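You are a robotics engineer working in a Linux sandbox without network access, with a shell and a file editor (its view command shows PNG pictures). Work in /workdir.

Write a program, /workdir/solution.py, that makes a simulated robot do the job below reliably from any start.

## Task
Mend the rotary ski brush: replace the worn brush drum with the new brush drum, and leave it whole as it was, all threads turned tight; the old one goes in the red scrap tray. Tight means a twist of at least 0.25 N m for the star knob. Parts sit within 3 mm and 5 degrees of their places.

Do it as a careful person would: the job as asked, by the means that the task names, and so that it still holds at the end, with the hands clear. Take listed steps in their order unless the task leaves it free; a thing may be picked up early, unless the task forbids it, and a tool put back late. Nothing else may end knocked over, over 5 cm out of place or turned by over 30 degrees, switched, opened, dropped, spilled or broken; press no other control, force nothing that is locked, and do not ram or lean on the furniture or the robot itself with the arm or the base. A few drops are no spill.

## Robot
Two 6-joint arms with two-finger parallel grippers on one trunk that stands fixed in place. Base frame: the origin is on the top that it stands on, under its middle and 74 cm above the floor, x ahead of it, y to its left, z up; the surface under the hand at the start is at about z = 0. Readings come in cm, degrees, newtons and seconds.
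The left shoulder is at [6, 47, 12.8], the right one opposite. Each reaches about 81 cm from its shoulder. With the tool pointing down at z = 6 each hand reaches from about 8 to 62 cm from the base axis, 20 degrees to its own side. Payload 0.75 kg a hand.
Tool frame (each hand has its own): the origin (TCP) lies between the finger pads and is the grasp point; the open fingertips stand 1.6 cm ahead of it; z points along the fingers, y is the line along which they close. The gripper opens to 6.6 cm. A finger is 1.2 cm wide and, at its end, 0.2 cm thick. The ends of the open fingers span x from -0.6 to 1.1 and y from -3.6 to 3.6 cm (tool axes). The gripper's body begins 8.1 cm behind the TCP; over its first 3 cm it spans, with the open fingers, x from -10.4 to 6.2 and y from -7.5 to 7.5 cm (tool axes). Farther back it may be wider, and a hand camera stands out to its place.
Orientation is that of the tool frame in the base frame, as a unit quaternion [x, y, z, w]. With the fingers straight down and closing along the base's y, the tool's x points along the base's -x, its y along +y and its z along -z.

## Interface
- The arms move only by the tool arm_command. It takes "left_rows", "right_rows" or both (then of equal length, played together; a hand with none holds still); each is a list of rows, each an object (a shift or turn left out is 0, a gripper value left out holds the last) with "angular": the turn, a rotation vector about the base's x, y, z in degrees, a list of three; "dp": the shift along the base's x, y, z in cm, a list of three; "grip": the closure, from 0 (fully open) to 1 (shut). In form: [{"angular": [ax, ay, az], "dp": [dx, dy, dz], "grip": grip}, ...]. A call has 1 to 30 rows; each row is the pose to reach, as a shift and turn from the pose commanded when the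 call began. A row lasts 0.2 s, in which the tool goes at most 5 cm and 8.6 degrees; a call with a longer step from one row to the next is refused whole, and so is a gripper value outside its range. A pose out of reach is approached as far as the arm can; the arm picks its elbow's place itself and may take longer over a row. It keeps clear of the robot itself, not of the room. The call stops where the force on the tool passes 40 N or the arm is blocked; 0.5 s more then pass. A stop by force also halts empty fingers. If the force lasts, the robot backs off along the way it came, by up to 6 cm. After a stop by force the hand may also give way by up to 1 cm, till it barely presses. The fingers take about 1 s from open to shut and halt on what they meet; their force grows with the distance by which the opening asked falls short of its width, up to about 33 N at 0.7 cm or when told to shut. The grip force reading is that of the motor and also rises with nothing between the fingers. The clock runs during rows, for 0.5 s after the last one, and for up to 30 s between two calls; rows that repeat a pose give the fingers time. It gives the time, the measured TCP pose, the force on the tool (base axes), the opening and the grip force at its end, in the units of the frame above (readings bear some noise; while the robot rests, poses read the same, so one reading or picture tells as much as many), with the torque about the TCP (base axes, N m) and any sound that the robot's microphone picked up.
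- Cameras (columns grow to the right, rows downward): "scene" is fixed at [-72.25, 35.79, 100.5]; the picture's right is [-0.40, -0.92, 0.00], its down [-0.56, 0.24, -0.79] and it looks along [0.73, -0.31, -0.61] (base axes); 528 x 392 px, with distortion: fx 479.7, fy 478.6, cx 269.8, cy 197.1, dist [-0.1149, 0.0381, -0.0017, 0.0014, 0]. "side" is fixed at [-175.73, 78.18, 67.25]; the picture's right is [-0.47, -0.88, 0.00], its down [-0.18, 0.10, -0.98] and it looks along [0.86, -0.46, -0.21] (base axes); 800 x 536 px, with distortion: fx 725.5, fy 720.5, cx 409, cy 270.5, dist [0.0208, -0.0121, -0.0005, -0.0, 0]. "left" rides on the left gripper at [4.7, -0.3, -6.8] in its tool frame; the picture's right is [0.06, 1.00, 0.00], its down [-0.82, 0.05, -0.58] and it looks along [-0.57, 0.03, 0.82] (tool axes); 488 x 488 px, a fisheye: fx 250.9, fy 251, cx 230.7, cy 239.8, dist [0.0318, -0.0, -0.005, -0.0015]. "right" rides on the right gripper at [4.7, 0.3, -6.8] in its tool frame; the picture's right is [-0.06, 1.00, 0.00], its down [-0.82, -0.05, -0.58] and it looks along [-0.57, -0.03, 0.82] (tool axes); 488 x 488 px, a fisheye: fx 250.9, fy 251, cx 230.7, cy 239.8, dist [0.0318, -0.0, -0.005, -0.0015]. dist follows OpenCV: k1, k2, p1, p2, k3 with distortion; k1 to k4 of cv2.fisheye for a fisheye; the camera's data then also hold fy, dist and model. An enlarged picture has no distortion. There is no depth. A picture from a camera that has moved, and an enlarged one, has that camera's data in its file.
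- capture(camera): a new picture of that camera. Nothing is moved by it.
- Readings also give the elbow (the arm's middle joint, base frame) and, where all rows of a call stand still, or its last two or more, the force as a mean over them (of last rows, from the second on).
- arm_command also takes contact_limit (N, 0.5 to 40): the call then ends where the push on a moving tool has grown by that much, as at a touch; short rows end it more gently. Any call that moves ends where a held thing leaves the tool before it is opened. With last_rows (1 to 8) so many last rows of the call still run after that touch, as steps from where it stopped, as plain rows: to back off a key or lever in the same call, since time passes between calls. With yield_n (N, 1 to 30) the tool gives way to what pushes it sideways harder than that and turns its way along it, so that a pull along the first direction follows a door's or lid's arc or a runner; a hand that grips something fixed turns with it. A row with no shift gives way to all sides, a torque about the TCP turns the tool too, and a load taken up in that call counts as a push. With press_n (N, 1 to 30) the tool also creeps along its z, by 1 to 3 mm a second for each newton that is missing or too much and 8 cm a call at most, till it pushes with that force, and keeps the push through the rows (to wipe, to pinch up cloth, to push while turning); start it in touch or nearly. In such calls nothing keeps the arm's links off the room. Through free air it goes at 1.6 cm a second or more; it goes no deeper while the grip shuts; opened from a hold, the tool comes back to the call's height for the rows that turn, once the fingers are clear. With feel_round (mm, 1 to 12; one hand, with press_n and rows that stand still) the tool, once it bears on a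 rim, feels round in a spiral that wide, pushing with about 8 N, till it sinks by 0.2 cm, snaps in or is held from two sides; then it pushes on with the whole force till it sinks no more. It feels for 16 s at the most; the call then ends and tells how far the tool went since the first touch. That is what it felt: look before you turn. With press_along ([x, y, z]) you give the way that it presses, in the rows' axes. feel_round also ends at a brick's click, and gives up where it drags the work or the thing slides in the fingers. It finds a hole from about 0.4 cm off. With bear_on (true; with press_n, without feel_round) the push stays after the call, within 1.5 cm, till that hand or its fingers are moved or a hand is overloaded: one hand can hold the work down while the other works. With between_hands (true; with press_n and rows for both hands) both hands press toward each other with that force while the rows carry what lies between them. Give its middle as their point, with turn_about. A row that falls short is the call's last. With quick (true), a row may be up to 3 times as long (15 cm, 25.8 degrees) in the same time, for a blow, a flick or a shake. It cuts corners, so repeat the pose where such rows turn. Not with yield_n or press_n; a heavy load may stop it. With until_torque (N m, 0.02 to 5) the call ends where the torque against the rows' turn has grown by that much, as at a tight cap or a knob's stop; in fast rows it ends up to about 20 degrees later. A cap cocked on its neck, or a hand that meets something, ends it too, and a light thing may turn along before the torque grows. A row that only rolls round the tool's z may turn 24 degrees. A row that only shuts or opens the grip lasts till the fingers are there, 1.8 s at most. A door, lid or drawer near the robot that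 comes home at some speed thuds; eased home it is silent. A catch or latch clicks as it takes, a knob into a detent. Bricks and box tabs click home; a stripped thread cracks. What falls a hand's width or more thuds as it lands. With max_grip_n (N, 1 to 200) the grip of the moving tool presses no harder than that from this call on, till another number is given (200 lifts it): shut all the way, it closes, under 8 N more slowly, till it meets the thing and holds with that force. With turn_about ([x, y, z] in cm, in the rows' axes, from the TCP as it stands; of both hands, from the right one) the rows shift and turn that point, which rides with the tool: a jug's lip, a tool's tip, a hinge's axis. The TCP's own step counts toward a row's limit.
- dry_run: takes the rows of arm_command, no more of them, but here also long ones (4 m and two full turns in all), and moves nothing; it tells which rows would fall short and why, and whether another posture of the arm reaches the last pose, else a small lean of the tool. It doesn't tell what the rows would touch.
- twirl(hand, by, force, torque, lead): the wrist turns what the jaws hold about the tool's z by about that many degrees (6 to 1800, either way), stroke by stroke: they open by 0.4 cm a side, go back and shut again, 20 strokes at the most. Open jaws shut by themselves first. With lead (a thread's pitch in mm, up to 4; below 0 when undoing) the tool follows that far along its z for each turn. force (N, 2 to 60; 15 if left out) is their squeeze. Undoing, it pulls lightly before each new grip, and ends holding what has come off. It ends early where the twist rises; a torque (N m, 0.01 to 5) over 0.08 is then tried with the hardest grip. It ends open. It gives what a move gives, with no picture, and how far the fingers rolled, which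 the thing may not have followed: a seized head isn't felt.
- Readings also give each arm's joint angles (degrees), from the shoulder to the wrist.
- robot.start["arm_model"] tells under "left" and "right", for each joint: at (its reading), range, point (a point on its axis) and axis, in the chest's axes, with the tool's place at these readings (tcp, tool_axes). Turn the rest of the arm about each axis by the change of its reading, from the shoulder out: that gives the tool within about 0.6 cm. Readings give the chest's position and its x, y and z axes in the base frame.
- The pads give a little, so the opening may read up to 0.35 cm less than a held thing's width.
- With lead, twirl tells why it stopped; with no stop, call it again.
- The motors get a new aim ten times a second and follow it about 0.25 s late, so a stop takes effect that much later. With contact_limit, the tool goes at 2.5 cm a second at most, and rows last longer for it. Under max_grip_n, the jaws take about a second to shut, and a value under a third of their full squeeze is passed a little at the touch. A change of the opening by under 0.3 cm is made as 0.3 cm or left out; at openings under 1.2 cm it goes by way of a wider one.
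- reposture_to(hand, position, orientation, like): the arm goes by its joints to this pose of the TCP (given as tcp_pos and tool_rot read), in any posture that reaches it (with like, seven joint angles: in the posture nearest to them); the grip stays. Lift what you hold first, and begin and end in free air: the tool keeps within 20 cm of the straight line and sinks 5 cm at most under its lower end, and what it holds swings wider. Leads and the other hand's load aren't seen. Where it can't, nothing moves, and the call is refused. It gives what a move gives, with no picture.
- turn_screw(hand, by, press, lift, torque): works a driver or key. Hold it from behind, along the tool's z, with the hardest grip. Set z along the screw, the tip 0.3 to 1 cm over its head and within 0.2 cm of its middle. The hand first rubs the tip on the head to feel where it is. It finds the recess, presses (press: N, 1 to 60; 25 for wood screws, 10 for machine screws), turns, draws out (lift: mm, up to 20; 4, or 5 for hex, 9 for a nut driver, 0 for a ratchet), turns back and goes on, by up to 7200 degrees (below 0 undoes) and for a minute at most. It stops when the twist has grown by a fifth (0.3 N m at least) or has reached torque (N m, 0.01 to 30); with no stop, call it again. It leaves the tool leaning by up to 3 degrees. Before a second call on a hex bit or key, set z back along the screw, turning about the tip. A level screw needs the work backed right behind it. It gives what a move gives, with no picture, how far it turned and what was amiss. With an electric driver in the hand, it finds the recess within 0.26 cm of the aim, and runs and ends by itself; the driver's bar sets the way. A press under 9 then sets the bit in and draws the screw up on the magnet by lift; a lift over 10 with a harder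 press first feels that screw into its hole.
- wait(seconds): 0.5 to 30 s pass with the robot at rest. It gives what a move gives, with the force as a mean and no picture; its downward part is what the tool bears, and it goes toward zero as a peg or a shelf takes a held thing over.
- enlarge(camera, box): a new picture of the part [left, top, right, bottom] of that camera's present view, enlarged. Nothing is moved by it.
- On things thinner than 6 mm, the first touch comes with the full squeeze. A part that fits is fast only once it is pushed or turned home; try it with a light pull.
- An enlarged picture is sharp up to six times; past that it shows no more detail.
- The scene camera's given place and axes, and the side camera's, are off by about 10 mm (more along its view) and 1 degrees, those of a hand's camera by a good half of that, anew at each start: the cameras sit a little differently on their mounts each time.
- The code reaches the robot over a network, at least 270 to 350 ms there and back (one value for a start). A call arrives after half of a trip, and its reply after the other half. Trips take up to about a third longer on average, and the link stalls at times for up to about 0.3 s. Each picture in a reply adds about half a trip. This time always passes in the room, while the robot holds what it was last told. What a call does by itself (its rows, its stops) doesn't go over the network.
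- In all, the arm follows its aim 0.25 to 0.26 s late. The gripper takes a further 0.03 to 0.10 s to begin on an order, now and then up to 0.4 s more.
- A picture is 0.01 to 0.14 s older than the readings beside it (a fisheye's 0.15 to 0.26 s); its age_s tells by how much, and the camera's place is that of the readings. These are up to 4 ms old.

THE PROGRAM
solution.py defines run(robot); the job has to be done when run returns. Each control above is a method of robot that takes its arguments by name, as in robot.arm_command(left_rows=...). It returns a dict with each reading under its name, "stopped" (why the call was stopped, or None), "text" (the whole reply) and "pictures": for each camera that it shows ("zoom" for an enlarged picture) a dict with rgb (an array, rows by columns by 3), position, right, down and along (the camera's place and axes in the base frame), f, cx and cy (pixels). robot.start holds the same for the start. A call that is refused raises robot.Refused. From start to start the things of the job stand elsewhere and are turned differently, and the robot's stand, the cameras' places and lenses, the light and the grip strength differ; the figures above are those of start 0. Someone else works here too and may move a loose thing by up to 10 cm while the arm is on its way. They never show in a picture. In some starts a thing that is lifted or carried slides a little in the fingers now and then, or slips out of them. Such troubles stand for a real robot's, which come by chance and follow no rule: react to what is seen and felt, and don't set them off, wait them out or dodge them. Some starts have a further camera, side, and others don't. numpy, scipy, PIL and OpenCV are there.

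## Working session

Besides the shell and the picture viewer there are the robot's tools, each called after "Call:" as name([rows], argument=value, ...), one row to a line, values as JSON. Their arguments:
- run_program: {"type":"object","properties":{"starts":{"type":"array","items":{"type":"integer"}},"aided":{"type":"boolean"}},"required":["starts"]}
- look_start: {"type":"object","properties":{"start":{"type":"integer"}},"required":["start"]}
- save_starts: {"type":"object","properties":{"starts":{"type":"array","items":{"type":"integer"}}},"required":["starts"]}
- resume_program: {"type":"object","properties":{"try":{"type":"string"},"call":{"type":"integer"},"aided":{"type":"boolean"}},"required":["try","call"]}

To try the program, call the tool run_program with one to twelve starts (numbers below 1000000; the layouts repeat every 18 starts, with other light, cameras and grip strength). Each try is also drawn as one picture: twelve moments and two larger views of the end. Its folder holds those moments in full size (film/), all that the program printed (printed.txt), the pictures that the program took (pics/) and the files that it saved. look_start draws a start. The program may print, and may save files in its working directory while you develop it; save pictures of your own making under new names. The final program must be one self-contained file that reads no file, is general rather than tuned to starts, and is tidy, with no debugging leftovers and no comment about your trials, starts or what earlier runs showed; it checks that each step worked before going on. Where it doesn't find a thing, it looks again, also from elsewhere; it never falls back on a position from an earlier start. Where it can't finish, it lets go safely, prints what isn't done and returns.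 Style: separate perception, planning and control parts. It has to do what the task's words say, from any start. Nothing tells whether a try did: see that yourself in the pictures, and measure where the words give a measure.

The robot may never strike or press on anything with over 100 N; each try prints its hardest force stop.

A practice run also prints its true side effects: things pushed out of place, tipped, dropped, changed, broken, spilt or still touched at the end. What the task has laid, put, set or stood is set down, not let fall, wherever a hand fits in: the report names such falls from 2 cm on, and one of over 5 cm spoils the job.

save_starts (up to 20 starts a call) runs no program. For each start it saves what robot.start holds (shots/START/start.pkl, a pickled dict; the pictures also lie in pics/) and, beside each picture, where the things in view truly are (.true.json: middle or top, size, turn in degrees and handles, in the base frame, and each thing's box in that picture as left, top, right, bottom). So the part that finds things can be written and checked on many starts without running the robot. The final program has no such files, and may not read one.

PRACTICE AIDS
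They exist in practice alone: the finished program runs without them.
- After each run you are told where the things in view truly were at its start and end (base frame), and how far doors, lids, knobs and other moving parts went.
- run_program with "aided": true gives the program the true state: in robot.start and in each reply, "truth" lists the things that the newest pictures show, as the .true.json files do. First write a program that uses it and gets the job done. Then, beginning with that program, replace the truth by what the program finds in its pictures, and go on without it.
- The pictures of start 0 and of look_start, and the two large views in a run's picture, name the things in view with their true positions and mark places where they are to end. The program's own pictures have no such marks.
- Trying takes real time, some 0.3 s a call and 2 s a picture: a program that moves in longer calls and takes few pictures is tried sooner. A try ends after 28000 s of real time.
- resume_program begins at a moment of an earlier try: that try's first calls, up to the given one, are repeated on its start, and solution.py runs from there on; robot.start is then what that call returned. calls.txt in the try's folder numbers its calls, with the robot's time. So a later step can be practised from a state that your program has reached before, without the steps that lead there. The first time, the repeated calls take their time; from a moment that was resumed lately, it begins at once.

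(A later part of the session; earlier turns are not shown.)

```bash
cd /workdir; cat src/60_planning.py src/50_arm.py
```

```text
# =============================================================================
# Planning: where the hand has room
# =============================================================================

LEAN = 42                       # puts the camera over the part and keeps the shoulder off the trunk
USUAL_SIDE = -86                # where the wrist best lies, counted from the direction away from the shoulder
USUAL_REACH = 32.0
FINGERTIP_SETBACK = 1.6         # standing back this far, the hand holds a part with its very tips
RUN_UP = 4.0                    # to pinch a part, the hand goes this far along its fingers
FINGERTIP = np.array([0.24, 0, 1.6])
FINGER_BALLS = np.array([       # x, y from the pad and z in tool axes, and radius
    (0.2, 0.1, 0.9, 0.7), (0.0, 0.6, -1.5, 1.4), (0.0, 0.9, -4.7, 2.2),
])
PALM_BALLS = np.array([
    (0.0, 5.0, -9.8, 2.8), (0.0, -5.0, -9.8, 2.8), (-9.3, 1.0, -10.6, 1.5), (-9.3, -1.0, -10.6, 1.5),
    (-7.5, 0.0, -13.0, 3.2), (-5.0, 0.0, -10.5, 2.4), (5.0, 0.0, -9.0, 3.2),
    (0.0, 0.0, -11.0, 3.5), (0.0, 0.0, -16.0, 4.5), (0.0, 0.0, -21.0, 5.5),
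])


def hand_balls(tool, opening=FULL_OPENING):
    """The middles and radii of balls that fill out the hand. The first two are its fingertips."""
    fingers = [(ball + (0, opening / 2, 0, 0)) * (1, side, 1, 1) for ball in FINGER_BALLS for side in (1, -1)]
    balls = np.r_[fingers, PALM_BALLS]
    return apply(tool, balls[:, :3]), balls[:, 3]


def hand_pose(position, azimuth, lean=LEAN):
    return pose(position, leaning(azimuth, lean))


def azimuth_of(tool):
    """The direction in which the wrist lies, seen from the TCP."""
    return np.degrees(np.arctan2(-tool[0, 1], tool[1, 1]))


def over_top(tool):
    """How far the hand stays over the top, apart from its fingertips; 0 if they don't."""
    middles, radii = hand_balls(tool)
    heights = middles[:, 2] - radii
    return heights[2:].min() * (heights[:2].min() > 0)


@dataclass
class Pinch:
    """A way to hold a part by the fingertips, so that a turn of the wrist brings it into another form."""
    tool: np.ndarray        # the hand's pose, in the axes of the part's place
    form: Part
    hold: np.ndarray        # the pose of that form in the tool's axes
    merit: float


@functools.lru_cache(maxsize=None)
def pinches(part):
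    """The pinches that stand a part up, or else lay it on its side or just move it, from the best down."""
    height, depth, least, most = part.pinch
    options = []
    for azimuth, lean in itertools.product(range(0, 360, 30), range(least, most + 1, 10)):
        hand = hand_pose(height * UP, azimuth, lean) @ pose(depth * UP - FINGERTIP)
        form = next((form for form in forms_of(part)[:2] if over_top(form.lie @ hand) > 0.5), part)
        for turn in range(0, 360, part.period if part.fallen else 360):
            tool = upright((0, 0, 0), turn) @ part.lie @ hand
            if over_top(tool) > 0.5 and abs(tool[2, 1]) < 0.9:
                last = form.lie @ hand
                merit = (min(over_top(tool), 2) + min(over_top(last), 2) - 4 * abs(tool[2, 1]) - 8 * abs(last[2, 1])
                         - 6 * last[2, 2] - 15 * form.fallen - 15 * (form is part) - 4 * (turn == part.period == 180))
                options.append(Pinch(tool, form, inverse(last), merit))
    return sorted(options, key=lambda pinch: -pinch.merit)


def grasp_pose(part, place, azimuth, setback=None):
    setback = part.setback if setback is None else setback
    return hand_pose(place[:3, 3] + part.grasp * UP + setback * heading(azimuth), azimuth)


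def putting(hold, position, azimuth):
    """The hand's pose that stands a held part upright at position, with the wrist toward azimuth."""
    tool = pose(position) @ inverse(hold)
    return swung(tool, position, azimuth - azimuth_of(tool))


class Planner:
    """Chooses poses and ways for the hand among the things on the table."""

    def __init__(self, arm, table):
        self.arm = arm
        self.table = table
        self.latest = np.eye(4)         # the last pose chosen
        self.unlucky = []               # chosen poses on which a mishap followed

    def clearance(self, tool, ignore=(), opening=FULL_OPENING):
        """The least gap between the hand and anything else."""
        middles, radii = hand_balls(tool, opening)
        return float((self.table.distance(middles, ignore) - radii).min())

    def room(self, tool):
        """The same for the hand with what it carries."""
        room = self.clearance(tool)
        if self.arm.load:
            hull = apply(tool @ self.arm.hold, self.arm.load.hull)
            room = min(room, self.table.distance(hull).min(), hull[:, 2].min())
        return room

    def freedom(self, tool):
        """How many degrees the joints stay from their limits in this pose."""
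        joints = self.arm.posture(tool)
        return -np.inf if joints is None else min(*(joints - self.arm.lowest), *(self.arm.highest - joints))

    def outward(self, place):
        return yaw_toward(place[:3, 3] - self.arm.shoulder)

    def comfort(self, tool, ignore=(), opening=FULL_OPENING):
        """How well the hand can work in this pose and come down to it; minus infinity if not at all."""
        clearance = self.clearance(tool, ignore, opening)
        between_tips = FINGERTIP + np.outer(np.linspace(-0.5, 0.5, 17), (0, opening, 0))
        if clearance < -1 or self.table.distance(apply(tool, between_tips), ignore).min() < 0.1:
            return -np.inf
        freedom = min(self.freedom(tool), self.freedom(at_height(tool, 24)))
        if freedom < 1:
            return -np.inf
        unusual = abs(wrap(azimuth_of(tool) - self.outward(tool) - USUAL_SIDE))
        return min(clearance, 4) - 3 * max(0, 1.5 - clearance) + 0.2 * min(freedom, 10) - 0.012 * unusual

    def handiness(self, spots):
        """The merit of points on the top by how far the arm has to reach for them."""
        return -0.15 * np.abs(np.linalg.norm(spots[:, :2] - self.arm.shoulder[:2], axis=1) - USUAL_REACH)

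    def azimuths(self, place, yaw=0.0, step=0):
        """The directions to consider for the wrist at a place, at whole steps from yaw."""
        outward = self.outward(place)
        return [outward + side for side in wrap(np.arange(0, 360, step or 10) + yaw - outward) if side < 35]

    def choose(self, tools, merits, purpose, run_up=0.0, results=None):
        """The best of some poses among those that the arm can take, or the result that goes with it."""
        merits = [merit - 1.5 * sum(alike(tool, old) for old in self.unlucky) for tool, merit in zip(tools, merits)]
        for k in np.argsort(merits)[::-1]:
            if np.isfinite(merits[k]) and self.arm.can_take(tools[k], run_up):
                self.latest = tools[k]
                return (results or tools)[k]
        raise NoRoom(f"the hand has no room to {purpose}")

    def seatings(self, part, hold):
        """The hand's poses in which a part, held like this, sits on the shaft."""
        seat = self.table.seat(part)
        azimuths = self.azimuths(seat, azimuth_of(seat @ inverse(hold)), part.key)
        return [putting(hold, seat[:3, 3], azimuth) for azimuth in azimuths]

    def seating(self, part, hold):
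        tools = self.seatings(part, hold)
        return self.choose(tools, [self.comfort(tool, [STAND]) for tool in tools], f"fit the {part.name}")

    def taking_off(self, part):
        tools = [grasp_pose(part, self.table.seat(part), azimuth) for azimuth in self.azimuths(self.table.seat(part))]
        return self.choose(tools, [self.comfort(tool, [STAND]) for tool in tools], f"take off the {part.name}")

    def grasps(self, part, place):
        """The ways to pick a part up, and their merits. They allow for how it will have to sit on the shaft."""
        tools, merits = [], []
        for azimuth in self.azimuths(place, yaw_of(place), part.flats):
            for share in (0, 0.5, 1):
                tool = grasp_pose(part, place, azimuth, part.setback + share * (FINGERTIP_SETBACK - part.setback))
                merit = self.comfort(tool, [part]) - 3 * share
                if part.key and np.isfinite(merit):
                    merit += max([-10] + [self.comfort(end, [STAND]) for end in self.seatings(part, inverse(tool) @ place)])
                tools.append(tool)
                merits.append(merit)
        return tools, merits

    def picking_up(self, part):
        return self.choose(*self.grasps(part, self.table.places[part]), f"pick up the {part.name}")

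    def pinching(self, part):
        """The best pinch for a part where it now is."""
        tools = [self.table.places[part] @ pinch.tool for pinch in pinches(part)]
        merits = [pinch.merit + min(self.comfort(tool @ pose(-back * UP), [part]) for back in (0, RUN_UP))
                  for tool, pinch in zip(tools, pinches(part))]
        return self.choose(tools, merits, f"pinch the {part.name}", RUN_UP, pinches(part))

    def slides(self, part):
        """The shifts by which a part can slide along the top without meeting anything, and the merit of each."""
        place = self.table.places[part]
        hull = apply(place, part.hull)
        deepest = min(self.table.distance(hull, [part]).min(), 0) - 0.3
        for direction in range(0, 360, 20):
            shifts = np.outer(np.arange(0.5, 9, 0.5), heading(direction))
            clear = np.minimum.accumulate(self.table.distance(hull + shifts[:, None], [part]).min(1)) > deepest
            shifts = shifts[clear][5:]
            if len(shifts):
                ends = place[:3, 3] + shifts
                merits = np.minimum(self.table.distance(ends, [part]), 11) + self.handiness(ends)
                yield shifts[merits.argmax()], merits.max()

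    def shoving(self, part):
        """The poses between which the shut fingers push a part into the open, and the shift that this gives it."""
        place = self.table.places[part]
        middle = place[:3, 3] + min(0.45 * part.size[3], 2.4) * UP
        options, merits = [], []
        for shift, merit in self.slides(part):
            way = shift / np.linalg.norm(shift)
            behind = middle - way * ((middle - apply(place, part.hull)) @ way).max()
            for azimuth, lean in itertools.product(self.azimuths(place, step=30), (-30, 0, 20, LEAN)):
                first, last = (hand_pose(tip, azimuth, lean) @ pose(-FINGERTIP) for tip in (behind - 1.2 * way, behind + shift))
                options.append((first, last, shift))
                merits.append(merit + min(self.comfort(first, opening=0), self.comfort(last, [part], opening=0)))
        return self.choose([first for first, _, _ in options], merits, f"push the {part.name}", results=options)

    def strokes(self, middle_of_knob):
        """The middle azimuth and the lean with which the hand best swings through a sixth of a turn."""
        for lean in (LEAN, LEAN + 4, LEAN + 8):
            middles = self.azimuths(pose(middle_of_knob), step=5)
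            comforts = [self.comfort(hand_pose(middle_of_knob, azimuth, lean), [STAND]) for azimuth in sorted(middles)]
            merits = np.lib.stride_tricks.sliding_window_view(comforts, 13).min(1)
            if np.isfinite(merits.max()):
                return sorted(middles)[6 + merits.argmax()], lean
        raise Mishap("the hand has no room to turn the knob")

    def tray_poses(self, hold):
        floor = at_height(self.table.places[TRAY], TRAY_FLOOR)
        tools = [putting(hold, floor[:3, 3], azimuth) for azimuth in self.azimuths(floor)]
        return tools, [self.comfort(tool, forms_of(WORN_DRUM)) for tool in tools]

    def reserved(self):
        """Hand poses that are still to come, so that nothing gets put in their way."""
        table = self.table
        tools = [self.best(*self.tray_poses(inverse(grasp_pose(WORN_DRUM, np.eye(4), 0))))]
        tools += [self.best(*self.grasps(NEW_DRUM, table.places[NEW_DRUM]))] if NEW_DRUM in table.places else []
        stand = table.seat(NEW_DRUM)
        return tools + [grasp_pose(NEW_DRUM, stand, self.outward(stand) + USUAL_SIDE + turn) for turn in (-30, 0, 30)]

    @staticmethod
    def best(tools, merits):
        return tools[int(np.argmax(merits))]

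    def free_spots(self, part):
        """Points on the bare top where a part is in nobody's way, and the merit of each."""
        table = self.table
        spots = table.cells[::2, ::2].reshape(-1, 3)
        spots = spots[(look_up(signed_distance(table.free), spots) < -part.radius - 2) & (table.grounded(spots)[:, 2] == 0)]
        hands = np.concatenate([np.column_stack(hand_balls(tool)) for tool in self.reserved()])
        aside = np.linalg.norm(spots[:, None, :2] - hands[:, :2], axis=2) - part.radius
        spare = (column_distance(aside, hands[:, 2] - part.size[3]) - hands[:, 3]).min(1)
        spare = np.minimum(spare, table.distance(spots) - part.radius - 1)
        way = np.linalg.norm(spots - table.places[STAND][:3, 3], axis=1)
        merits = np.minimum(spare, 4) + self.handiness(spots) - 0.02 * way
        return spots[spare > 1], merits[spare > 1]

    def ease_of_grasp(self, part, place):
        """How much harder than usual it would be to take a part up again from a place."""
        if part.fallen:
            tools = [place @ pinch.tool for pinch in pinches(part)[:4] if pinch.merit > pinches(part)[0].merit - 5]
        else:
            tools = [grasp_pose(part, place, self.outward(place) + USUAL_SIDE)]
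        return min(0, max(map(self.comfort, tools)) - 3)

    def parking(self, part, hold):
        """The hand's pose that sets a held part down out of the way, turned so that it is easy to fit again."""
        stand = self.table.places[STAND]
        natural = azimuth_of(stand @ inverse(hold)) - self.outward(stand) if part.key == 360 else USUAL_SIDE
        options = []
        for spot, merit in zip(*self.free_spots(part)):
            for side in USUAL_SIDE + np.arange(-80, 81, 20):
                tool = putting(hold, spot, self.outward(pose(spot)) + side)
                options.append((tool, merit - (0.05 if part.key == 360 else 0.01) * abs(wrap(side - natural))))
        options.sort(key=lambda option: -option[1] - min(self.clearance(option[0]), 4))
        rated = ((tool, merit + self.comfort(tool) + self.ease_of_grasp(part, tool @ hold)) for tool, merit in options)
        options = list(itertools.islice((option for option in rated if np.isfinite(option[1])), 60))
        return self.choose([tool for tool, _ in options], [merit for _, merit in options], f"set the {part.name} down")

    def viewpoint(self, target, back, height):
        """A pose at least this high over the top, and so far back from target, from which the camera sees it."""
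        options = list(itertools.product({height, max(height, OVER_ALL)}, (back, back + 6), self.azimuths(target, step=20)))
        tools = [hand_pose(np.r_[target[:2, 3], level] + far * heading(azimuth), azimuth) for level, far, azimuth in options]
        merits = [self.comfort(tool) + min(self.room(tool), 2) - 0.1 * level - far for tool, (level, far, _) in zip(tools, options)]
        return self.choose(tools, merits, "look")

    def route(self, target):
        """The lowest clear way to target: up, across and down."""
        start = self.arm.pose
        if apart(start, target) < 0.5 and abs(wrap(azimuth_of(start) - azimuth_of(target))) < 5:
            return line(start, target)
        enough = min(2.5, *(self.room(at_height(end, 42)) - 0.5 for end in (start, target)))
        best, best_room = None, -1.0
        for height in np.arange(min(start[2, 3], target[2, 3]), 42, 2.0):
            ends = [at_height(end, max(height, end[2, 3])) for end in (start, target)]
            if min(map(self.freedom, ends)) > (-1 if best else -20):
                across = self.arm.sweep(*ends)
                room = min(map(self.room, across))
                if room > best_room + 0.3 or room >= enough:
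                    best, best_room = line(start, ends[0]) + across + line(ends[1], target), room
                if room >= enough:
                    break
        if best is None:
            raise Mishap("there is no clear way for the hand")
        return best


# =============================================================================
# Control: the arm and its camera
# =============================================================================

FULL_OPENING = 6.6
WIDTH_LEEWAY = 0.75                                           # how far a held part may read from its width
LIGHT_PULL = 9.0                                              # N as read: over the friction, under the stand's weight
JOINT_SLACK = np.array([0.25, 0.4, 0.5, 0.18, 0.12, 0.22])    # how far friction makes a joint trail its aim
USUAL_SAG = np.array([0, -0.5, -0.5, 0, 0.05, 0])             # how far weight does
JOINT_SCATTER = 0.17                                          # and how unevenly it comes to rest
SHOULDER_RANGE = (-66, 76)                                    # past this the first joint takes the arm into the trunk


class Arm:
    """The right arm. All poses that it takes and gives are true ones, as far as it is calibrated."""

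    def __init__(self, robot):
        self.robot = robot
        self.chain = Kinematics(robot.start)
        self.shoulder = self.chain.points[0]
        self.lowest, self.highest = np.r_[[SHOULDER_RANGE], self.chain.range[1:]].T
        self.joint_offsets = np.zeros(6)
        self.flange = np.eye(4)
        self.load = None                # the part in the jaws
        self.hold = np.eye(4)           # its pose in the tool's axes
        self.read(robot.start)
        self.sag = USUAL_SAG.copy()
        self.sag_doubt = np.full(6, 0.1)
        self.aim = self.joints + self.sag
        self.goal = self.pose
        self.lens = View(robot.start["pictures"]["right"])
        self.stated_mount = inverse(self.chain.forward(self.joints)) @ self.lens.stated
        self.mount = self.stated_mount

    def read(self, reply):
        self.opening = reply["right_grip_width"]
        self.pull = -reply["right_wrist_force"][2]
        self.twist = reply["right_wrist_torque"][2]
        coarse = np.array(reply["right_joint angles"])[self.chain.live]
        tool, jacobian = self.chain.jacobian(coarse)
        self.joints = coarse + np.linalg.pinv(jacobian[:3]) @ (reply["right_tcp_pos"] - tool[:3, 3])

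    def pose_at(self, joints):
        return self.chain.forward(joints + self.joint_offsets) @ self.flange

    @property
    def pose(self):
        return self.pose_at(self.joints)

    @property
    def height(self):
        return self.pose[2, 3]

    def posture(self, target):
        joints = self.chain.posture(target @ inverse(self.flange))
        return None if joints is None else joints - self.joint_offsets

    def within_limits(self, joints):
        return np.clip(joints, self.lowest + 0.8, self.highest - 0.8)

    def joint_path(self, poses):
        path = [self.joints + self.joint_offsets]
        for target in poses:
            path.append(self.chain.solve(target @ inverse(self.flange), path[-1]))
            if path[-1] is None:
                raise Mishap("a pose is out of the arm's reach")
        return np.array(path) - self.joint_offsets

    def sweep(self, origin, target):
        """Poses on the way from origin (left out) to target on which all joints turn evenly."""
        first, last = self.posture(origin), self.posture(target)
        if first is None or last is None:
            raise Mishap("a pose is out of the arm's reach")
        first, last = self.within_limits([first, last])
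        way = [self.pose_at(joints) for joints in np.linspace(first, last, 11)]
        steps = np.array([gap(b, a) for a, b in zip(way, way[1:])]).reshape(-1, 2, 3)
        count = int(np.ceil(10 * (np.linalg.norm(steps, axis=2) / (4, 7)).max() + 1e-6))
        return [self.pose_at(joints) for joints in np.linspace(first, last, count + 1)[1:]]

    def rows(self, stated_poses):
        origin = self.chain.forward(self.aim)
        return [{"dp": way[:3].tolist(), "angular": way[3:].tolist()} for way in (gap(p, origin) for p in stated_poses)]

    def can_take(self, target, run_up):
        """Whether the arm would come to this pose, and a little nearer, without meeting itself.
        It comes from above, and the last bit along its fingers."""
        nearer = moved(target, -0.3 * heading(yaw_toward(target[:3, 3] - self.shoulder)))
        before = nearer @ pose(-run_up * UP)
        high = [at_height(end, max(20, end[2, 3])) for end in (self.pose, before)]
        way = self.within_limits(self.joint_path([high[0], *self.sweep(*high)[::3], high[1], before, nearer])[1:])
        reply = self.robot.dry_run(right_rows=self.rows(self.chain.forward(joints + self.sag) for joints in way))
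        return "would fall short" not in reply["text"]

    def play(self, aims, opening=None):
        """Sets the jaws, then takes the joints' aims through the given ones. Tells whether nothing stopped it."""
        steps = [self.chain.forward(self.aim)]
        for aim in aims:
            steps += line(steps[-1], self.chain.forward(aim), 4.8, 8.4)
        steps = steps[opening is None:]
        stopped = False
        while steps and not stopped:
            batch, steps = steps[:30], steps[30:]
            rows = self.rows(batch)
            if opening is not None:
                rows[0]["grip"] = 1 - min(opening, FULL_OPENING) / FULL_OPENING
            reply = self.robot.arm_command(right_rows=rows)
            self.read(reply)
            self.aim = self.chain.solve(batch[-1], self.joints)
            stopped = bool(reply["stopped"]) or "out of reach" in reply["text"]
        if stopped:
            self.read(self.robot.wait(seconds=1.0))
            self.start_afresh()
        if self.load and self.opening < self.load.width - WIDTH_LEEWAY:
            part, self.load = self.load, None
            raise Mishap(f"the {part.name} slipped out of the fingers")
        return not stopped

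    def start_afresh(self):
        """After a call that ended early, the arm is told to stay where it is."""
        self.aim = self.joints.copy()
        self.sag_doubt += 0.1

    def follow(self, poses, opening=None, free=True):
        """Goes through poses, aiming each joint ahead by as much as it trails.
        From a move through free air it learns how far the joints sag."""
        path = self.within_limits(self.joint_path(poses))
        lead = np.clip(self.aim - self.joints - self.sag, -JOINT_SLACK, JOINT_SLACK)
        aims = []
        for before, after in zip(path, path[1:]):
            share = np.clip(np.abs(after - before) / 0.2, 0, 1)
            lead = lead + share * (np.sign(after - before) * JOINT_SLACK - lead)
            aims.append(after + self.sag + lead)
        self.goal = poses[-1]
        self.sag_doubt += 0.002 + (0.006 * np.ptp(path[:, 1:5], axis=0).max()) ** 2
        if not self.play(aims, opening):
            raise Mishap("the arm was stopped on its way")
        if free:
            telling = np.abs(path[-1] - path[max(-3, -len(path))]) > 0.4
            gain = telling * self.sag_doubt / (self.sag_doubt + JOINT_SCATTER ** 2)
            self.sag += gain * (path[-1] - self.joints)
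            self.sag_doubt *= 1 - gain

    def go(self, target, opening=None, free=True):
        self.follow(line(self.pose, target), opening, free)

    def settle(self, target):
        """Comes down to target till the hand is right over its place."""
        for _ in range(3):
            self.go(moved(target, 0.8 * UP))
            self.go(target)
            if apart(self.pose, target) < 0.12:
                break

    def lower(self, poses):
        """Goes down through poses, one at a time, till it meets something. Tells whether it did."""
        usual = np.clip(self.height - self.goal[2, 3], -0.15, 0.1)
        for target in poses:
            if target[2, 3] < self.height:
                self.follow([target], free=False)
                lag = self.height - target[2, 3]
                if lag > usual + 0.28:
                    return True
                usual += 0.4 * (lag - usual)
        return False

    def ease(self):
        """Stops pressing or pulling."""
        self.go(at_height(self.goal, self.height), free=False)

    def rises(self):
        """Pulls lightly on what the jaws hold. Tells whether that came along; if not, it eases off."""
        start = self.height
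        for lift in np.arange(0.3, 2, 0.25):
            self.go(at_height(self.goal, start + lift), free=False)
            if self.pull > LIGHT_PULL:
                break
            if self.height > start + 0.7:
                return True
        self.go(at_height(self.goal, start), free=False)
        return False

    def feel_for_hole(self):
        self.read(self.robot.arm_command(right_rows=[{}] * 3, press_n=6, press_along=[0, 0, -1], feel_round=5))
        self.start_afresh()
        self.goal = at_height(self.goal, self.height)

    def grip(self, opening):
        self.play([], opening)

    def view(self, picture, through_load=False):
        """A picture of the hand's camera with its true pose, and with the fingers and the load masked."""
        view = View(picture)
        view.joints = self.chain.posture(view.stated @ inverse(self.stated_mount))
        view.tool = self.pose_at(view.joints)
        view.camera = view.tool @ self.mount
        for side in (1, -1):
            view.hide(apply(view.tool, (np.array(FINGER_CORNERS) + (0, self.opening / 2, 0)) * (1, side, 1)))
        if self.load and not through_load:
            view.hide(apply(view.tool @ self.hold, self.load.hull))
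        return view

    def look(self):
        return self.view(self.robot.capture(camera="right")["pictures"]["right"])

    def look_at(self, point, radius, through_load=False):
        """An enlarged picture of the hand's camera that takes in a ball of this radius about point."""
        self.lens.camera = self.pose @ self.mount
        size = np.array(self.lens.rgb.shape[1::-1])
        angle = np.arctan(radius / np.linalg.norm(point - self.lens.camera[:3, 3]))
        half = np.clip(self.lens.picture["f"] * angle, size.min() / 12, size.min() / 2)
        centre = np.clip(self.lens.project(point), half, size - half)
        box = [int(round(v)) for v in (*(centre - half), *(centre + half))]
        return self.view(self.robot.enlarge(camera="right", box=box)["pictures"]["zoom"], through_load)
```

```bash
cd /workdir; cat src/30_shapes.py src/35_finding.py
```

```text
# =============================================================================
# Perception: the shapes of the fingers and of the parts
# =============================================================================

FINGER_EDGES = (                                     # in tool axes, y counted from the fingertip
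    ((0.739, 0.007, 1.6), (-0.255, -0.013, 1.6), 6),
    ((-0.255, -0.013, 1.6), (-2.076, 0.509, -3.42), 16),
    ((0.742, 0.173, 1.6), (1.604, 2.069, -2.62), 14),
    ((0.739, 0.007, 1.6), (1.861, 0.604, -4.02), 10),
    ((0.037, 0.201, -0.32), (-1.224, 0.553, -3.92), 6),
    ((0.142, 0.209, -0.32), (1.081, 0.616, -4.62), 6),
)
FINGER_CORNERS = ((0.74, 0, 1.6), (-0.26, 0, 1.6), (-3, 0.7, -6), (-3, 4, -6), (1.9, 2.1, -2.6), (2.6, 3.5, -5.5))


def finger_outline(opening):
    edges = [polyline([a, b], count) for a, b, count in FINGER_EDGES]
    finger = sum(edges[1:], edges[0]).at(pose([0, opening / 2, 0]))
    return finger + finger.at(np.diag([1, -1, 1, 1]))


def star_outline(height):
    lobe = ((0, 2.065), (9.2, 1.94), (18.25, 1.655), (30, 1.48), (41.75, 1.655), (50.8, 1.94))
    corners = [radius * heading(60 * k + angle) + height * UP for k in range(6) for angle, radius in lobe]
    return polyline(corners, 2, closed=True)


def guard_outline(height):
    return (circle(3.9, height, 50, ORANGE, (-5, 185))
            + polyline([(-3.86, -0.675, height), (-2.2, -0.995, height)], 6, ORANGE)
            + polyline([(2.2, -0.995, height), (3.86, -0.675, height)], 6, ORANGE))


def hexagon(radius, height, contrast):
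    return polyline([radius * heading(60 * k) + height * UP for k in range(6)], 4, contrast, closed=True)


def drum_outline(core, bristles):
    return circle(1.87, 7, 40, core) + circle(2.69, 6.6, 40, bristles) + hexagon(0.62, 7, DARK)


def flanks(first, last, half_width, height, count, contrast):
    """The two sides of a round body that lies along x."""
    side = polyline([(first, -half_width, height), (last, -half_width, height)], count, contrast)
    return side + side.at(upright((first + last, 0, 0), 180))


def arch(x, radius, bulge, contrast, density=1):
    """Its end: a half circle that bulges up (1) or down (-1)."""
    spokes = [heading(angle) * radius for angle in np.linspace(-75, 75, 1 + int(5 * radius))]
    return polyline([(x, np.sign(x) * aside, bulge * up) for up, aside, _ in spokes], density, contrast)


@dataclass(frozen=True, eq=False)
class Thing:
    """What is known of a thing beforehand. Its origin is the middle of its foot."""
    name: str
    outline: Outline        # its edges as seen from above
    face: float             # the height of most of those
    period: float           # the turn after which it looks the same; 0 for a round thing
    size: tuple             # half length, half width, rounding, height

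    @property
    def radius(self):
        return np.hypot(*self.size[:2]) + self.size[2]

    @property
    def fallen(self):
        return self is not forms_of(self)[0]


@dataclass(frozen=True, eq=False)
class Part(Thing):
    """A thing that sits on the stand's shaft. Once fallen, its origin is under its middle and x is toward its top."""
    seat: float             # the height of its foot there
    width: float            # what the jaws read when they hold it
    grasp: float            # how far over its foot the TCP then is
    pinch: tuple            # for a hold by the fingertips: how far from its foot, how deep, the least and most lean
    setback: float = 0      # how far back from its axis the TCP is in the usual grasp
    bore: float = 0         # how far over its foot its bore begins
    key: float = 0          # the turn from one way that it fits to the next; 0 if any will do
    flats: float = 0        # the turn from one way to grip it to the next; 0 if any will do
    lie: np.ndarray = field(default_factory=pose)       # where its foot and axis are, if it has fallen

    @property
    def hull(self):
        """The middle of its foot and of its top, and points round its foot and round its face."""
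        whole = forms_of(self)[0]
        rim = np.array([whole.radius * heading(azimuth) for azimuth in range(0, 360, 30)])
        return apply(self.lie, np.r_[[0 * UP, whole.size[3] * UP], rim, rim + whole.face * UP])


ARM_FOOT = np.array([6.0, -47.0, 0.0])
ROBOT_BLOCKS = [(upright((0, 0, 0)), (0, 0, 5.5, 60)),              # the trunk
                (upright(ARM_FOOT), (0, 0, 10, 3)), (upright(ARM_FOOT), (0, 0, 6, 20))]
SHAFT_TIP = 13.2
SHAFT_SIZE = (0, 0, 0.8, SHAFT_TIP)
THREAD = 0.72                   # how far the knob is from its seat when it leaves the thread
TRAY_FLOOR = 0.4
TRAY_WALLS = [(upright(reach * heading(turn), turn), (0.2, 13 - reach, 0, 3))
              for turn, reach in ((0, 6.8), (90, 5.8), (180, 6.8), (270, 5.8))]
PLATE_TOP = 1.8
PLATE = rectangle(14, 11, 1.26, 20, TEAL)

STAND = Thing("stand", PLATE, 1.26, 180, (7, 5.5, 0, PLATE_TOP))
WHOLE_BRUSH = Thing("brush", PLATE + guard_outline(11.28), 1.26, 360, STAND.size)
TRAY = Thing("scrap tray", rectangle(14, 12, 3, 16, RED), 3, 180, (7, 6, 0, 3))
KNOB = Part("star knob", star_outline(2.22) + circle(0.49, 2.3, 16), 2.22, 60, (0, 0, 2.1, 2.3),
            seat=12.4, width=3.55, grasp=1.7, pinch=(1.55, 0.65, -170, 180), flats=60)
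GUARD = Part("dust guard", guard_outline(8.08) + circle(0.445, 9.2, 16), 8.08, 360, (0, 0, 3.9, 9.2),
             seat=3.2, width=2.18, grasp=9.6, pinch=(8.6, 0.5, -80, 70), setback=0.85, bore=7.8, key=360)
DISC = Part("clamp disc", circle(2.17, 1.17, 60) + circle(0.51, 1.2, 20), 1.2, 0, (0, 0, 2.2, 1.2),
            seat=9.8, width=4.28, grasp=1.55, pinch=(0.75, 0.3, -70, 70), setback=0.6)
WORN_DRUM = Part("worn drum", drum_outline(ANY, ANY), 7, 60, (0, 0, 2.7, 7),
                 seat=2.8, width=5.2, grasp=5.5, pinch=(4.6, 1.4, -130, 130))
NEW_DRUM = replace(WORN_DRUM, name="new drum", outline=drum_outline(BLUE, LIGHT), key=60)
PARTS = (KNOB, GUARD, DISC, WORN_DRUM, NEW_DRUM)


def along_x(part, roll):
    """The pose of a part whose middle is the origin and whose axis is x."""
    return pose((-part.size[3] / 2, 0, 0), rotation([0, 90, 0]) @ rotation(roll * UP))


def fallen(part, outline, tilt, height, roll=0, period=360):
    """A part tilted this far with its middle at this height. The outline is given with its axis along x."""
    axis = pose(height * UP, rotation([0, tilt - 90, 0]))
    outline, lie = outline.at(axis), axis @ along_x(part, roll)
    length, _, top = replace(part, lie=lie).hull.max(0)
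    return replace(part, outline=outline, face=outline.points[:, 2].mean(), period=period,
                   size=(length, part.radius, 0, min(top, 2 * height + 2.5)), lie=lie)


def fallen_guards():
    """On its back, and on its face."""
    both = (flanks(-4.6, 3.48, 3.87, 0.5, 14, ORANGE)
            + flanks(3.8, 4.6, 1.19, 0, 3, ORANGE) + arch(4.6, 1.19, 1, ORANGE))
    trough = (arch(-4.6, 3.65, -1, ORANGE) + polyline([(3.48, -3.84, 0.68), (3.48, -1.5, 1.13)], 6, ORANGE)
              + polyline([(3.48, 1.5, 1.13), (3.48, 3.84, 0.68)], 6, ORANGE))
    dome = arch(-4.6, 3.9, 1, ORANGE) + arch(3.48, 3.9, 1, ORANGE)
    return [fallen(GUARD, both + trough, 90, 3.9, roll=-90), fallen(GUARD, both + dome, 84, 1.17, roll=90)]


def fallen_drums(drum, contrast):
    """On its side, and propped up on something."""
    outline = flanks(-3, 3, 2.68, 0.2, 20, contrast)
    for side in (1, -1):
        outline += arch(3.1 * side, 2.68, 1, contrast) + arch(1.2 * side, 2.68, 1, ANY)        # an end, a groove
    return [fallen(drum, outline, 90, 2.7, period=180), fallen(drum, outline, 65, 3.8)]


def fallen_knobs():
    """On two lobes, on two lobes and its brass stem, and upside down."""
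    turned = along_x(KNOB, 90)
    stars = (star_outline(2.22) + star_outline(0.98)).at(turned)
    side = (stars[stars.points[:, 2] > 0][::3] + flanks(-0.1, 1.0, 2.05, 0, 6, ANY)
            + flanks(-1.1, -0.5, 1.1, 0.1, 4, ANY) + arch(-1.15, 1.1, 1, ANY, density=4))
    underside = (circle(1.1, 0, 30, ORANGE) + star_outline(0.98)).at(turned @ np.diag([1, -1, 1, 1]))
    return [fallen(KNOB, side, 90, 1.8, roll=90), fallen(KNOB, KNOB.outline.at(turned), 50, 1.55, roll=90),
            fallen(KNOB, underside, 180, 1.15, roll=90, period=60)]


def forms_of(thing):
    """All the ways in which a thing may be found: upright first, then on its side."""
    return [form for form in FORMS if form.name == thing.name] or [thing]


FORMS = list(PARTS)
FORMS += [*fallen_guards(), *fallen_drums(WORN_DRUM, ANY), *fallen_drums(NEW_DRUM, LIGHT), *fallen_knobs(),
          fallen(DISC, DISC.outline.at(along_x(DISC, 0)), 27, 1.5)]
LOOKALIKES = ((NEW_DRUM, WORN_DRUM), (forms_of(KNOB)[-1], KNOB))        # only the first of each pair has a hue


# =============================================================================
# Perception: finding things, and the bare top between them
# =============================================================================

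MAP_CORNER = np.array([-15.0, -90.0])
MAP_SIZE = (95, 120)            # cells of 1 cm
CLUTTER_HEIGHT = 28.0           # what is neither bare top nor a known thing is taken to be this tall
OVER_ALL = CLUTTER_HEIGHT + 2
REACH = 62.0                    # how far from the arm's foot a thing is sought
SURE = 0.58                     # a thing is seen when this share of its outline lies on edges


def bare_pixels(view):
    """The pixels that show the bare top: the largest region without edges."""
    tone = cv2.GaussianBlur(view.tone, (0, 0), 1.0)
    slope = np.hypot(*(cv2.Sobel(tone, cv2.CV_32F, k, 1 - k) / 8 for k in (0, 1))).max(2)
    light = view.rgb.max(2)
    smooth = (slope < max(0.02, 4.5 * np.percentile(slope[light > 25], 25))) & ~view.hidden & (light > 12)
    smooth = cv2.morphologyEx(smooth.astype(np.uint8), cv2.MORPH_OPEN, np.ones((5, 5), np.uint8))
    _, labels, stats, _ = cv2.connectedComponentsWithStats(smooth, connectivity=4)
    return labels == 1 + stats[1:, cv2.CC_STAT_AREA].argmax()


def likely_pixels(view, thing):
    """The pixels where the middle of the thing may be: off the bare top, and by its hue if it has one."""
    bare, contrast = bare_pixels(view), thing.outline.contrast[0]
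    if not is_hue(contrast):
        return ~bare
    hue = view.tone @ np.float32(contrast)
    return ~bare & (distance_transform_edt(hue > np.median(hue[bare]) - 0.3) < 4 * max(thing.size[:3]))


def block_distance(points, place, size):
    """How far points are from an upright block with rounded corners."""
    local = apply(inverse(place), points)
    beyond = np.abs(local[..., :2]) - size[:2]
    aside = np.linalg.norm(np.maximum(beyond, 0), axis=-1) + np.minimum(beyond.max(-1), 0) - size[2]
    return column_distance(aside, local[..., 2] - size[3])


def column_distance(aside, above):
    return np.hypot(np.maximum(aside, 0), np.maximum(above, 0)) + np.minimum(np.maximum(aside, above), 0)


def signed_distance(mask):
    return distance_transform_edt(~mask) - distance_transform_edt(mask)


def look_up(field, points):
    return map_coordinates(field, np.moveaxis(points[..., :2] - MAP_CORNER, -1, 0), order=1, mode="nearest")


class Table:
    """Where the known things are, and a map of what else takes up room."""

    def __init__(self):
        self.places = {}                                    # of what stands on the top
        self.stack = [WORN_DRUM, DISC, GUARD, KNOB]         # what sits on the shaft, from below
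        self.cells = np.dstack([np.moveaxis(np.indices(MAP_SIZE), 0, -1) + MAP_CORNER, np.zeros(MAP_SIZE)])
        self.bare = np.zeros(MAP_SIZE, bool)
        self.free = self.bare                               # bare, or taken up by nothing but known things
        self.clutter = np.full(MAP_SIZE, 99.0)

    def seat(self, part):
        return at_height(self.places[STAND], part.seat)

    def form_of(self, part):
        """The form in which a part is on the top, or None if it is not known to be there."""
        return next((form for form in forms_of(part) if form in self.places), None)

    def forget(self, part):
        self.places.pop(self.form_of(part), None)
        if part in self.stack:
            self.stack.remove(part)

    def blocks(self, ignore=()):
        blocks = ROBOT_BLOCKS + [(place, thing.size) for thing, place in self.places.items() if thing not in (*ignore, TRAY)]
        if TRAY in self.places:
            blocks += [(self.places[TRAY] @ place, size) for place, size in TRAY_WALLS]
        if STAND in self.places and STAND not in ignore:
            blocks += [(self.places[STAND], SHAFT_SIZE)] + [(self.seat(part), part.size) for part in self.stack]
        return blocks

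    def distance(self, points, ignore=()):
        """How far points are from all that stands on the top."""
        clutter = column_distance(look_up(self.clutter, points), points[..., 2] - CLUTTER_HEIGHT)
        return np.min([clutter] + [block_distance(points, *block) for block in self.blocks(ignore)], 0)

    def grounded(self, points):
        """Points set down on what is under them: the stand's plate, the tray's floor or the top."""
        points = np.array(points) * (1, 1, 0)
        for thing, height in ((STAND, PLATE_TOP), (TRAY, TRAY_FLOOR)):
            if thing in self.places:
                points[..., 2] += height * (block_distance(points, self.places[thing], (*thing.size[:3], 9)) < 0)
        return points

    def map_bare(self, views):
        self.free = self.bare = np.any([view.within(bare_pixels(view), self.cells) for view in views], 0)
        self.clutter = np.full(MAP_SIZE, 99.0)

    def map_clutter(self):
        known = np.any([block_distance(self.cells + 0.5 * UP, *block) < 3.5 for block in self.blocks()], 0)
        self.free = self.bare | known | (self.grounded(self.cells)[..., 2] > 0)
        cores = signed_distance(~self.free) < -3.5
        self.clutter = signed_distance(cores) - 3.0

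    def spots(self, view, thing, step):
        """Points on the top, this far apart, where the map and the picture allow that the thing stands."""
        points = grid((47, step), (60, step), (0, 1)) + np.r_[MAP_CORNER + np.array(MAP_SIZE) / 2, 0]
        points = points[look_up(signed_distance(self.free), points) < 1.5 + max(thing.size[:3])]
        points = points[(look_up(self.clutter, points) > 0.5) & (np.linalg.norm(points - ARM_FOOT, axis=1) < REACH)]
        for other, place in self.places.items():
            if other not in forms_of(thing) and isinstance(other, Part):
                points = points[np.linalg.norm(points[:, :2] - place[:2, 3], axis=1) > 2.5]
        if isinstance(thing, Part):
            points = self.grounded(points)
        rays = np.linspace(points + thing.face * UP, view.camera[:3, 3], 12)
        hidden = (look_up(self.clutter, rays) < -3) & (rays[..., 2] < CLUTTER_HEIGHT)
        hidden |= np.any([block_distance(rays, *block) < 1.5 for block in ROBOT_BLOCKS], 0)
        return points[view.within(likely_pixels(view, thing), rays[0]) & ~hidden.any(0)]


def rough_places(thing, view, table):
    """The few places at which one wide picture suggests the thing."""
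    step = np.clip(max(thing.size[:3]) / 4.5, 0.5, 1.0)
    spots, yaws = table.spots(view, thing, step), np.arange(0, thing.period or 10, 10)
    if len(spots):
        scores = pose_scores(view, thing.outline, np.eye(4), spots, yaws, blur=3 * step, count=28)
        for _ in range(4):
            yaw, spot = np.unravel_index(scores.argmax(), scores.shape)
            if scores[yaw, spot] > 0.2:
                yield upright(spots[spot], yaws[yaw])
            scores[:, np.linalg.norm(spots - spots[spot], axis=1) < 3] = 0


def likely_places(forms, views, table):
    """The places at which a thing may be in one of these forms, first those on which wide pictures agree best."""
    near = grid((1.8, 0.3), (1.8, 0.3), (0, 1))
    found = []
    for form, guess in [(form, guess) for form in forms for view in views for guess in rough_places(form, view, table)]:
        checks = [(*search_pose(view, form.outline, guess, near, (-5, 0, 5), blur=1.2), view) for view in views]
        found.append((sum(max(score, 0) ** 3 for _, score, _ in checks), form, *max(checks, key=lambda check: check[1])))
    places = []
    for _, form, guess, score, view in sorted(found, key=lambda entry: -entry[0]):
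        if score > 0.3 and all(apart(guess, place) > 3 for place in places):
            place, _ = fit_pose(view, form.outline, guess, (1, 1, 0.01, 0.01, 0.01, 10), (4, 3))
            places.append(upright(place[:3, 3], yaw_of(place)))
    return places


def shows_hue(view, thing, place):
    """Whether the picture shows the thing's hue just inside its outline."""
    hue = thing.outline.contrast[0]
    outline = thing.outline[(thing.outline.contrast == hue).all(1)].at(place)
    pixels, _, outward = view.trace(outline.points, outline.ahead)
    inside = sample(view.tone, (pixels - 4 * outward)[None])[0]
    return mean_of_shown(inside @ hue < -0.3, view.shows(pixels)) > 0.4


def mistaken(view, thing, place):
    """Whether what is seen at place is the thing's lookalike."""
    return any(shows_hue(view, hued, moved(place, (thing.face - hued.face) * UP)) != (thing is hued)
               for hued, plain in LOOKALIKES if thing in (hued, plain))


def fit_thing(view, thing, guess, reach, rise=0.0, turn=30.0, tilt=(0, 0)):
    """The pose that best fits a thing to a close picture, and how sure that is. It is sought within reach of guess
    sideways, within rise up and down, and turned and tilted (forward, sideways) by about so many degrees."""
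    face = thing.face * UP
    step = max(reach / 14, 0.05)
    turn, tilt = min(turn, thing.period / 2), (8, 8) if thing.fallen else tilt
    yaws = grid((turn, 6))[:, 0]
    if thing is WHOLE_BRUSH:                    # its plate looks the same either way round
        yaws = np.r_[yaws, yaws + 180]
    shifts = grid((reach, step), (reach, step), (rise, 0.4))
    blur = max(1.5, 0.5 * step * view.scale(apply(guess, face)))
    rough, _ = search_pose(view, thing.outline, guess, shifts, yaws, blur, count=45)
    spread = np.array([1, 1, max(rise, 0.15), *tilt, min(turn, 30)]) + 0.005
    found, share = fit_pose(view, thing.outline, rough, spread, (24, 18, 12, 8, 4)[0 if tilt[1] else 2:], face)
    if thing is NEW_DRUM:                       # its small hexagon counts for little until the rest is in place
        rough, _ = search_pose(view, thing.outline, plumbed(found, thing.face), np.zeros((1, 3)), range(-30, 30, 2), count=200)
        found, share = max((found, share), fit_pose(view, thing.outline, rough, spread, (8, 4), face), key=lambda fit: fit[1])
    to_camera = view.camera[:3, 3] - apply(found, face)
    from_above = to_camera @ found[:3, 2] > 0.4 * np.linalg.norm(to_camera)
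    at_its_height = abs(found[2, 3] - guess[2, 3]) < rise + 0.03 * max(13, np.linalg.norm(to_camera))
    plausible = from_above and at_its_height and tilt_of(found) < 20
    return found if any(tilt) else plumbed(found, thing.face), share * plausible


def identify(view, forms, guess, **leeway):
    """Which of these forms a close picture shows near guess, and its pose, or None twice. A fall takes more proof."""
    fits = [(form, *fit_thing(view, form, guess, **leeway)) for form in forms]
    fits = [(share - 0.25 * form.fallen, form, place) for form, place, share in fits
            if share > SURE + 0.06 * form.fallen and not mistaken(view, form, place)]
    return max(fits, key=lambda fit: fit[0], default=(0, None, None))[1:]


def sight(view, thing, guess, **leeway):
    """The pose of a thing that is expected near guess, or None if it is not seen."""
    place, share = fit_thing(view, thing, guess, **leeway)
    return place if share > SURE else None
```

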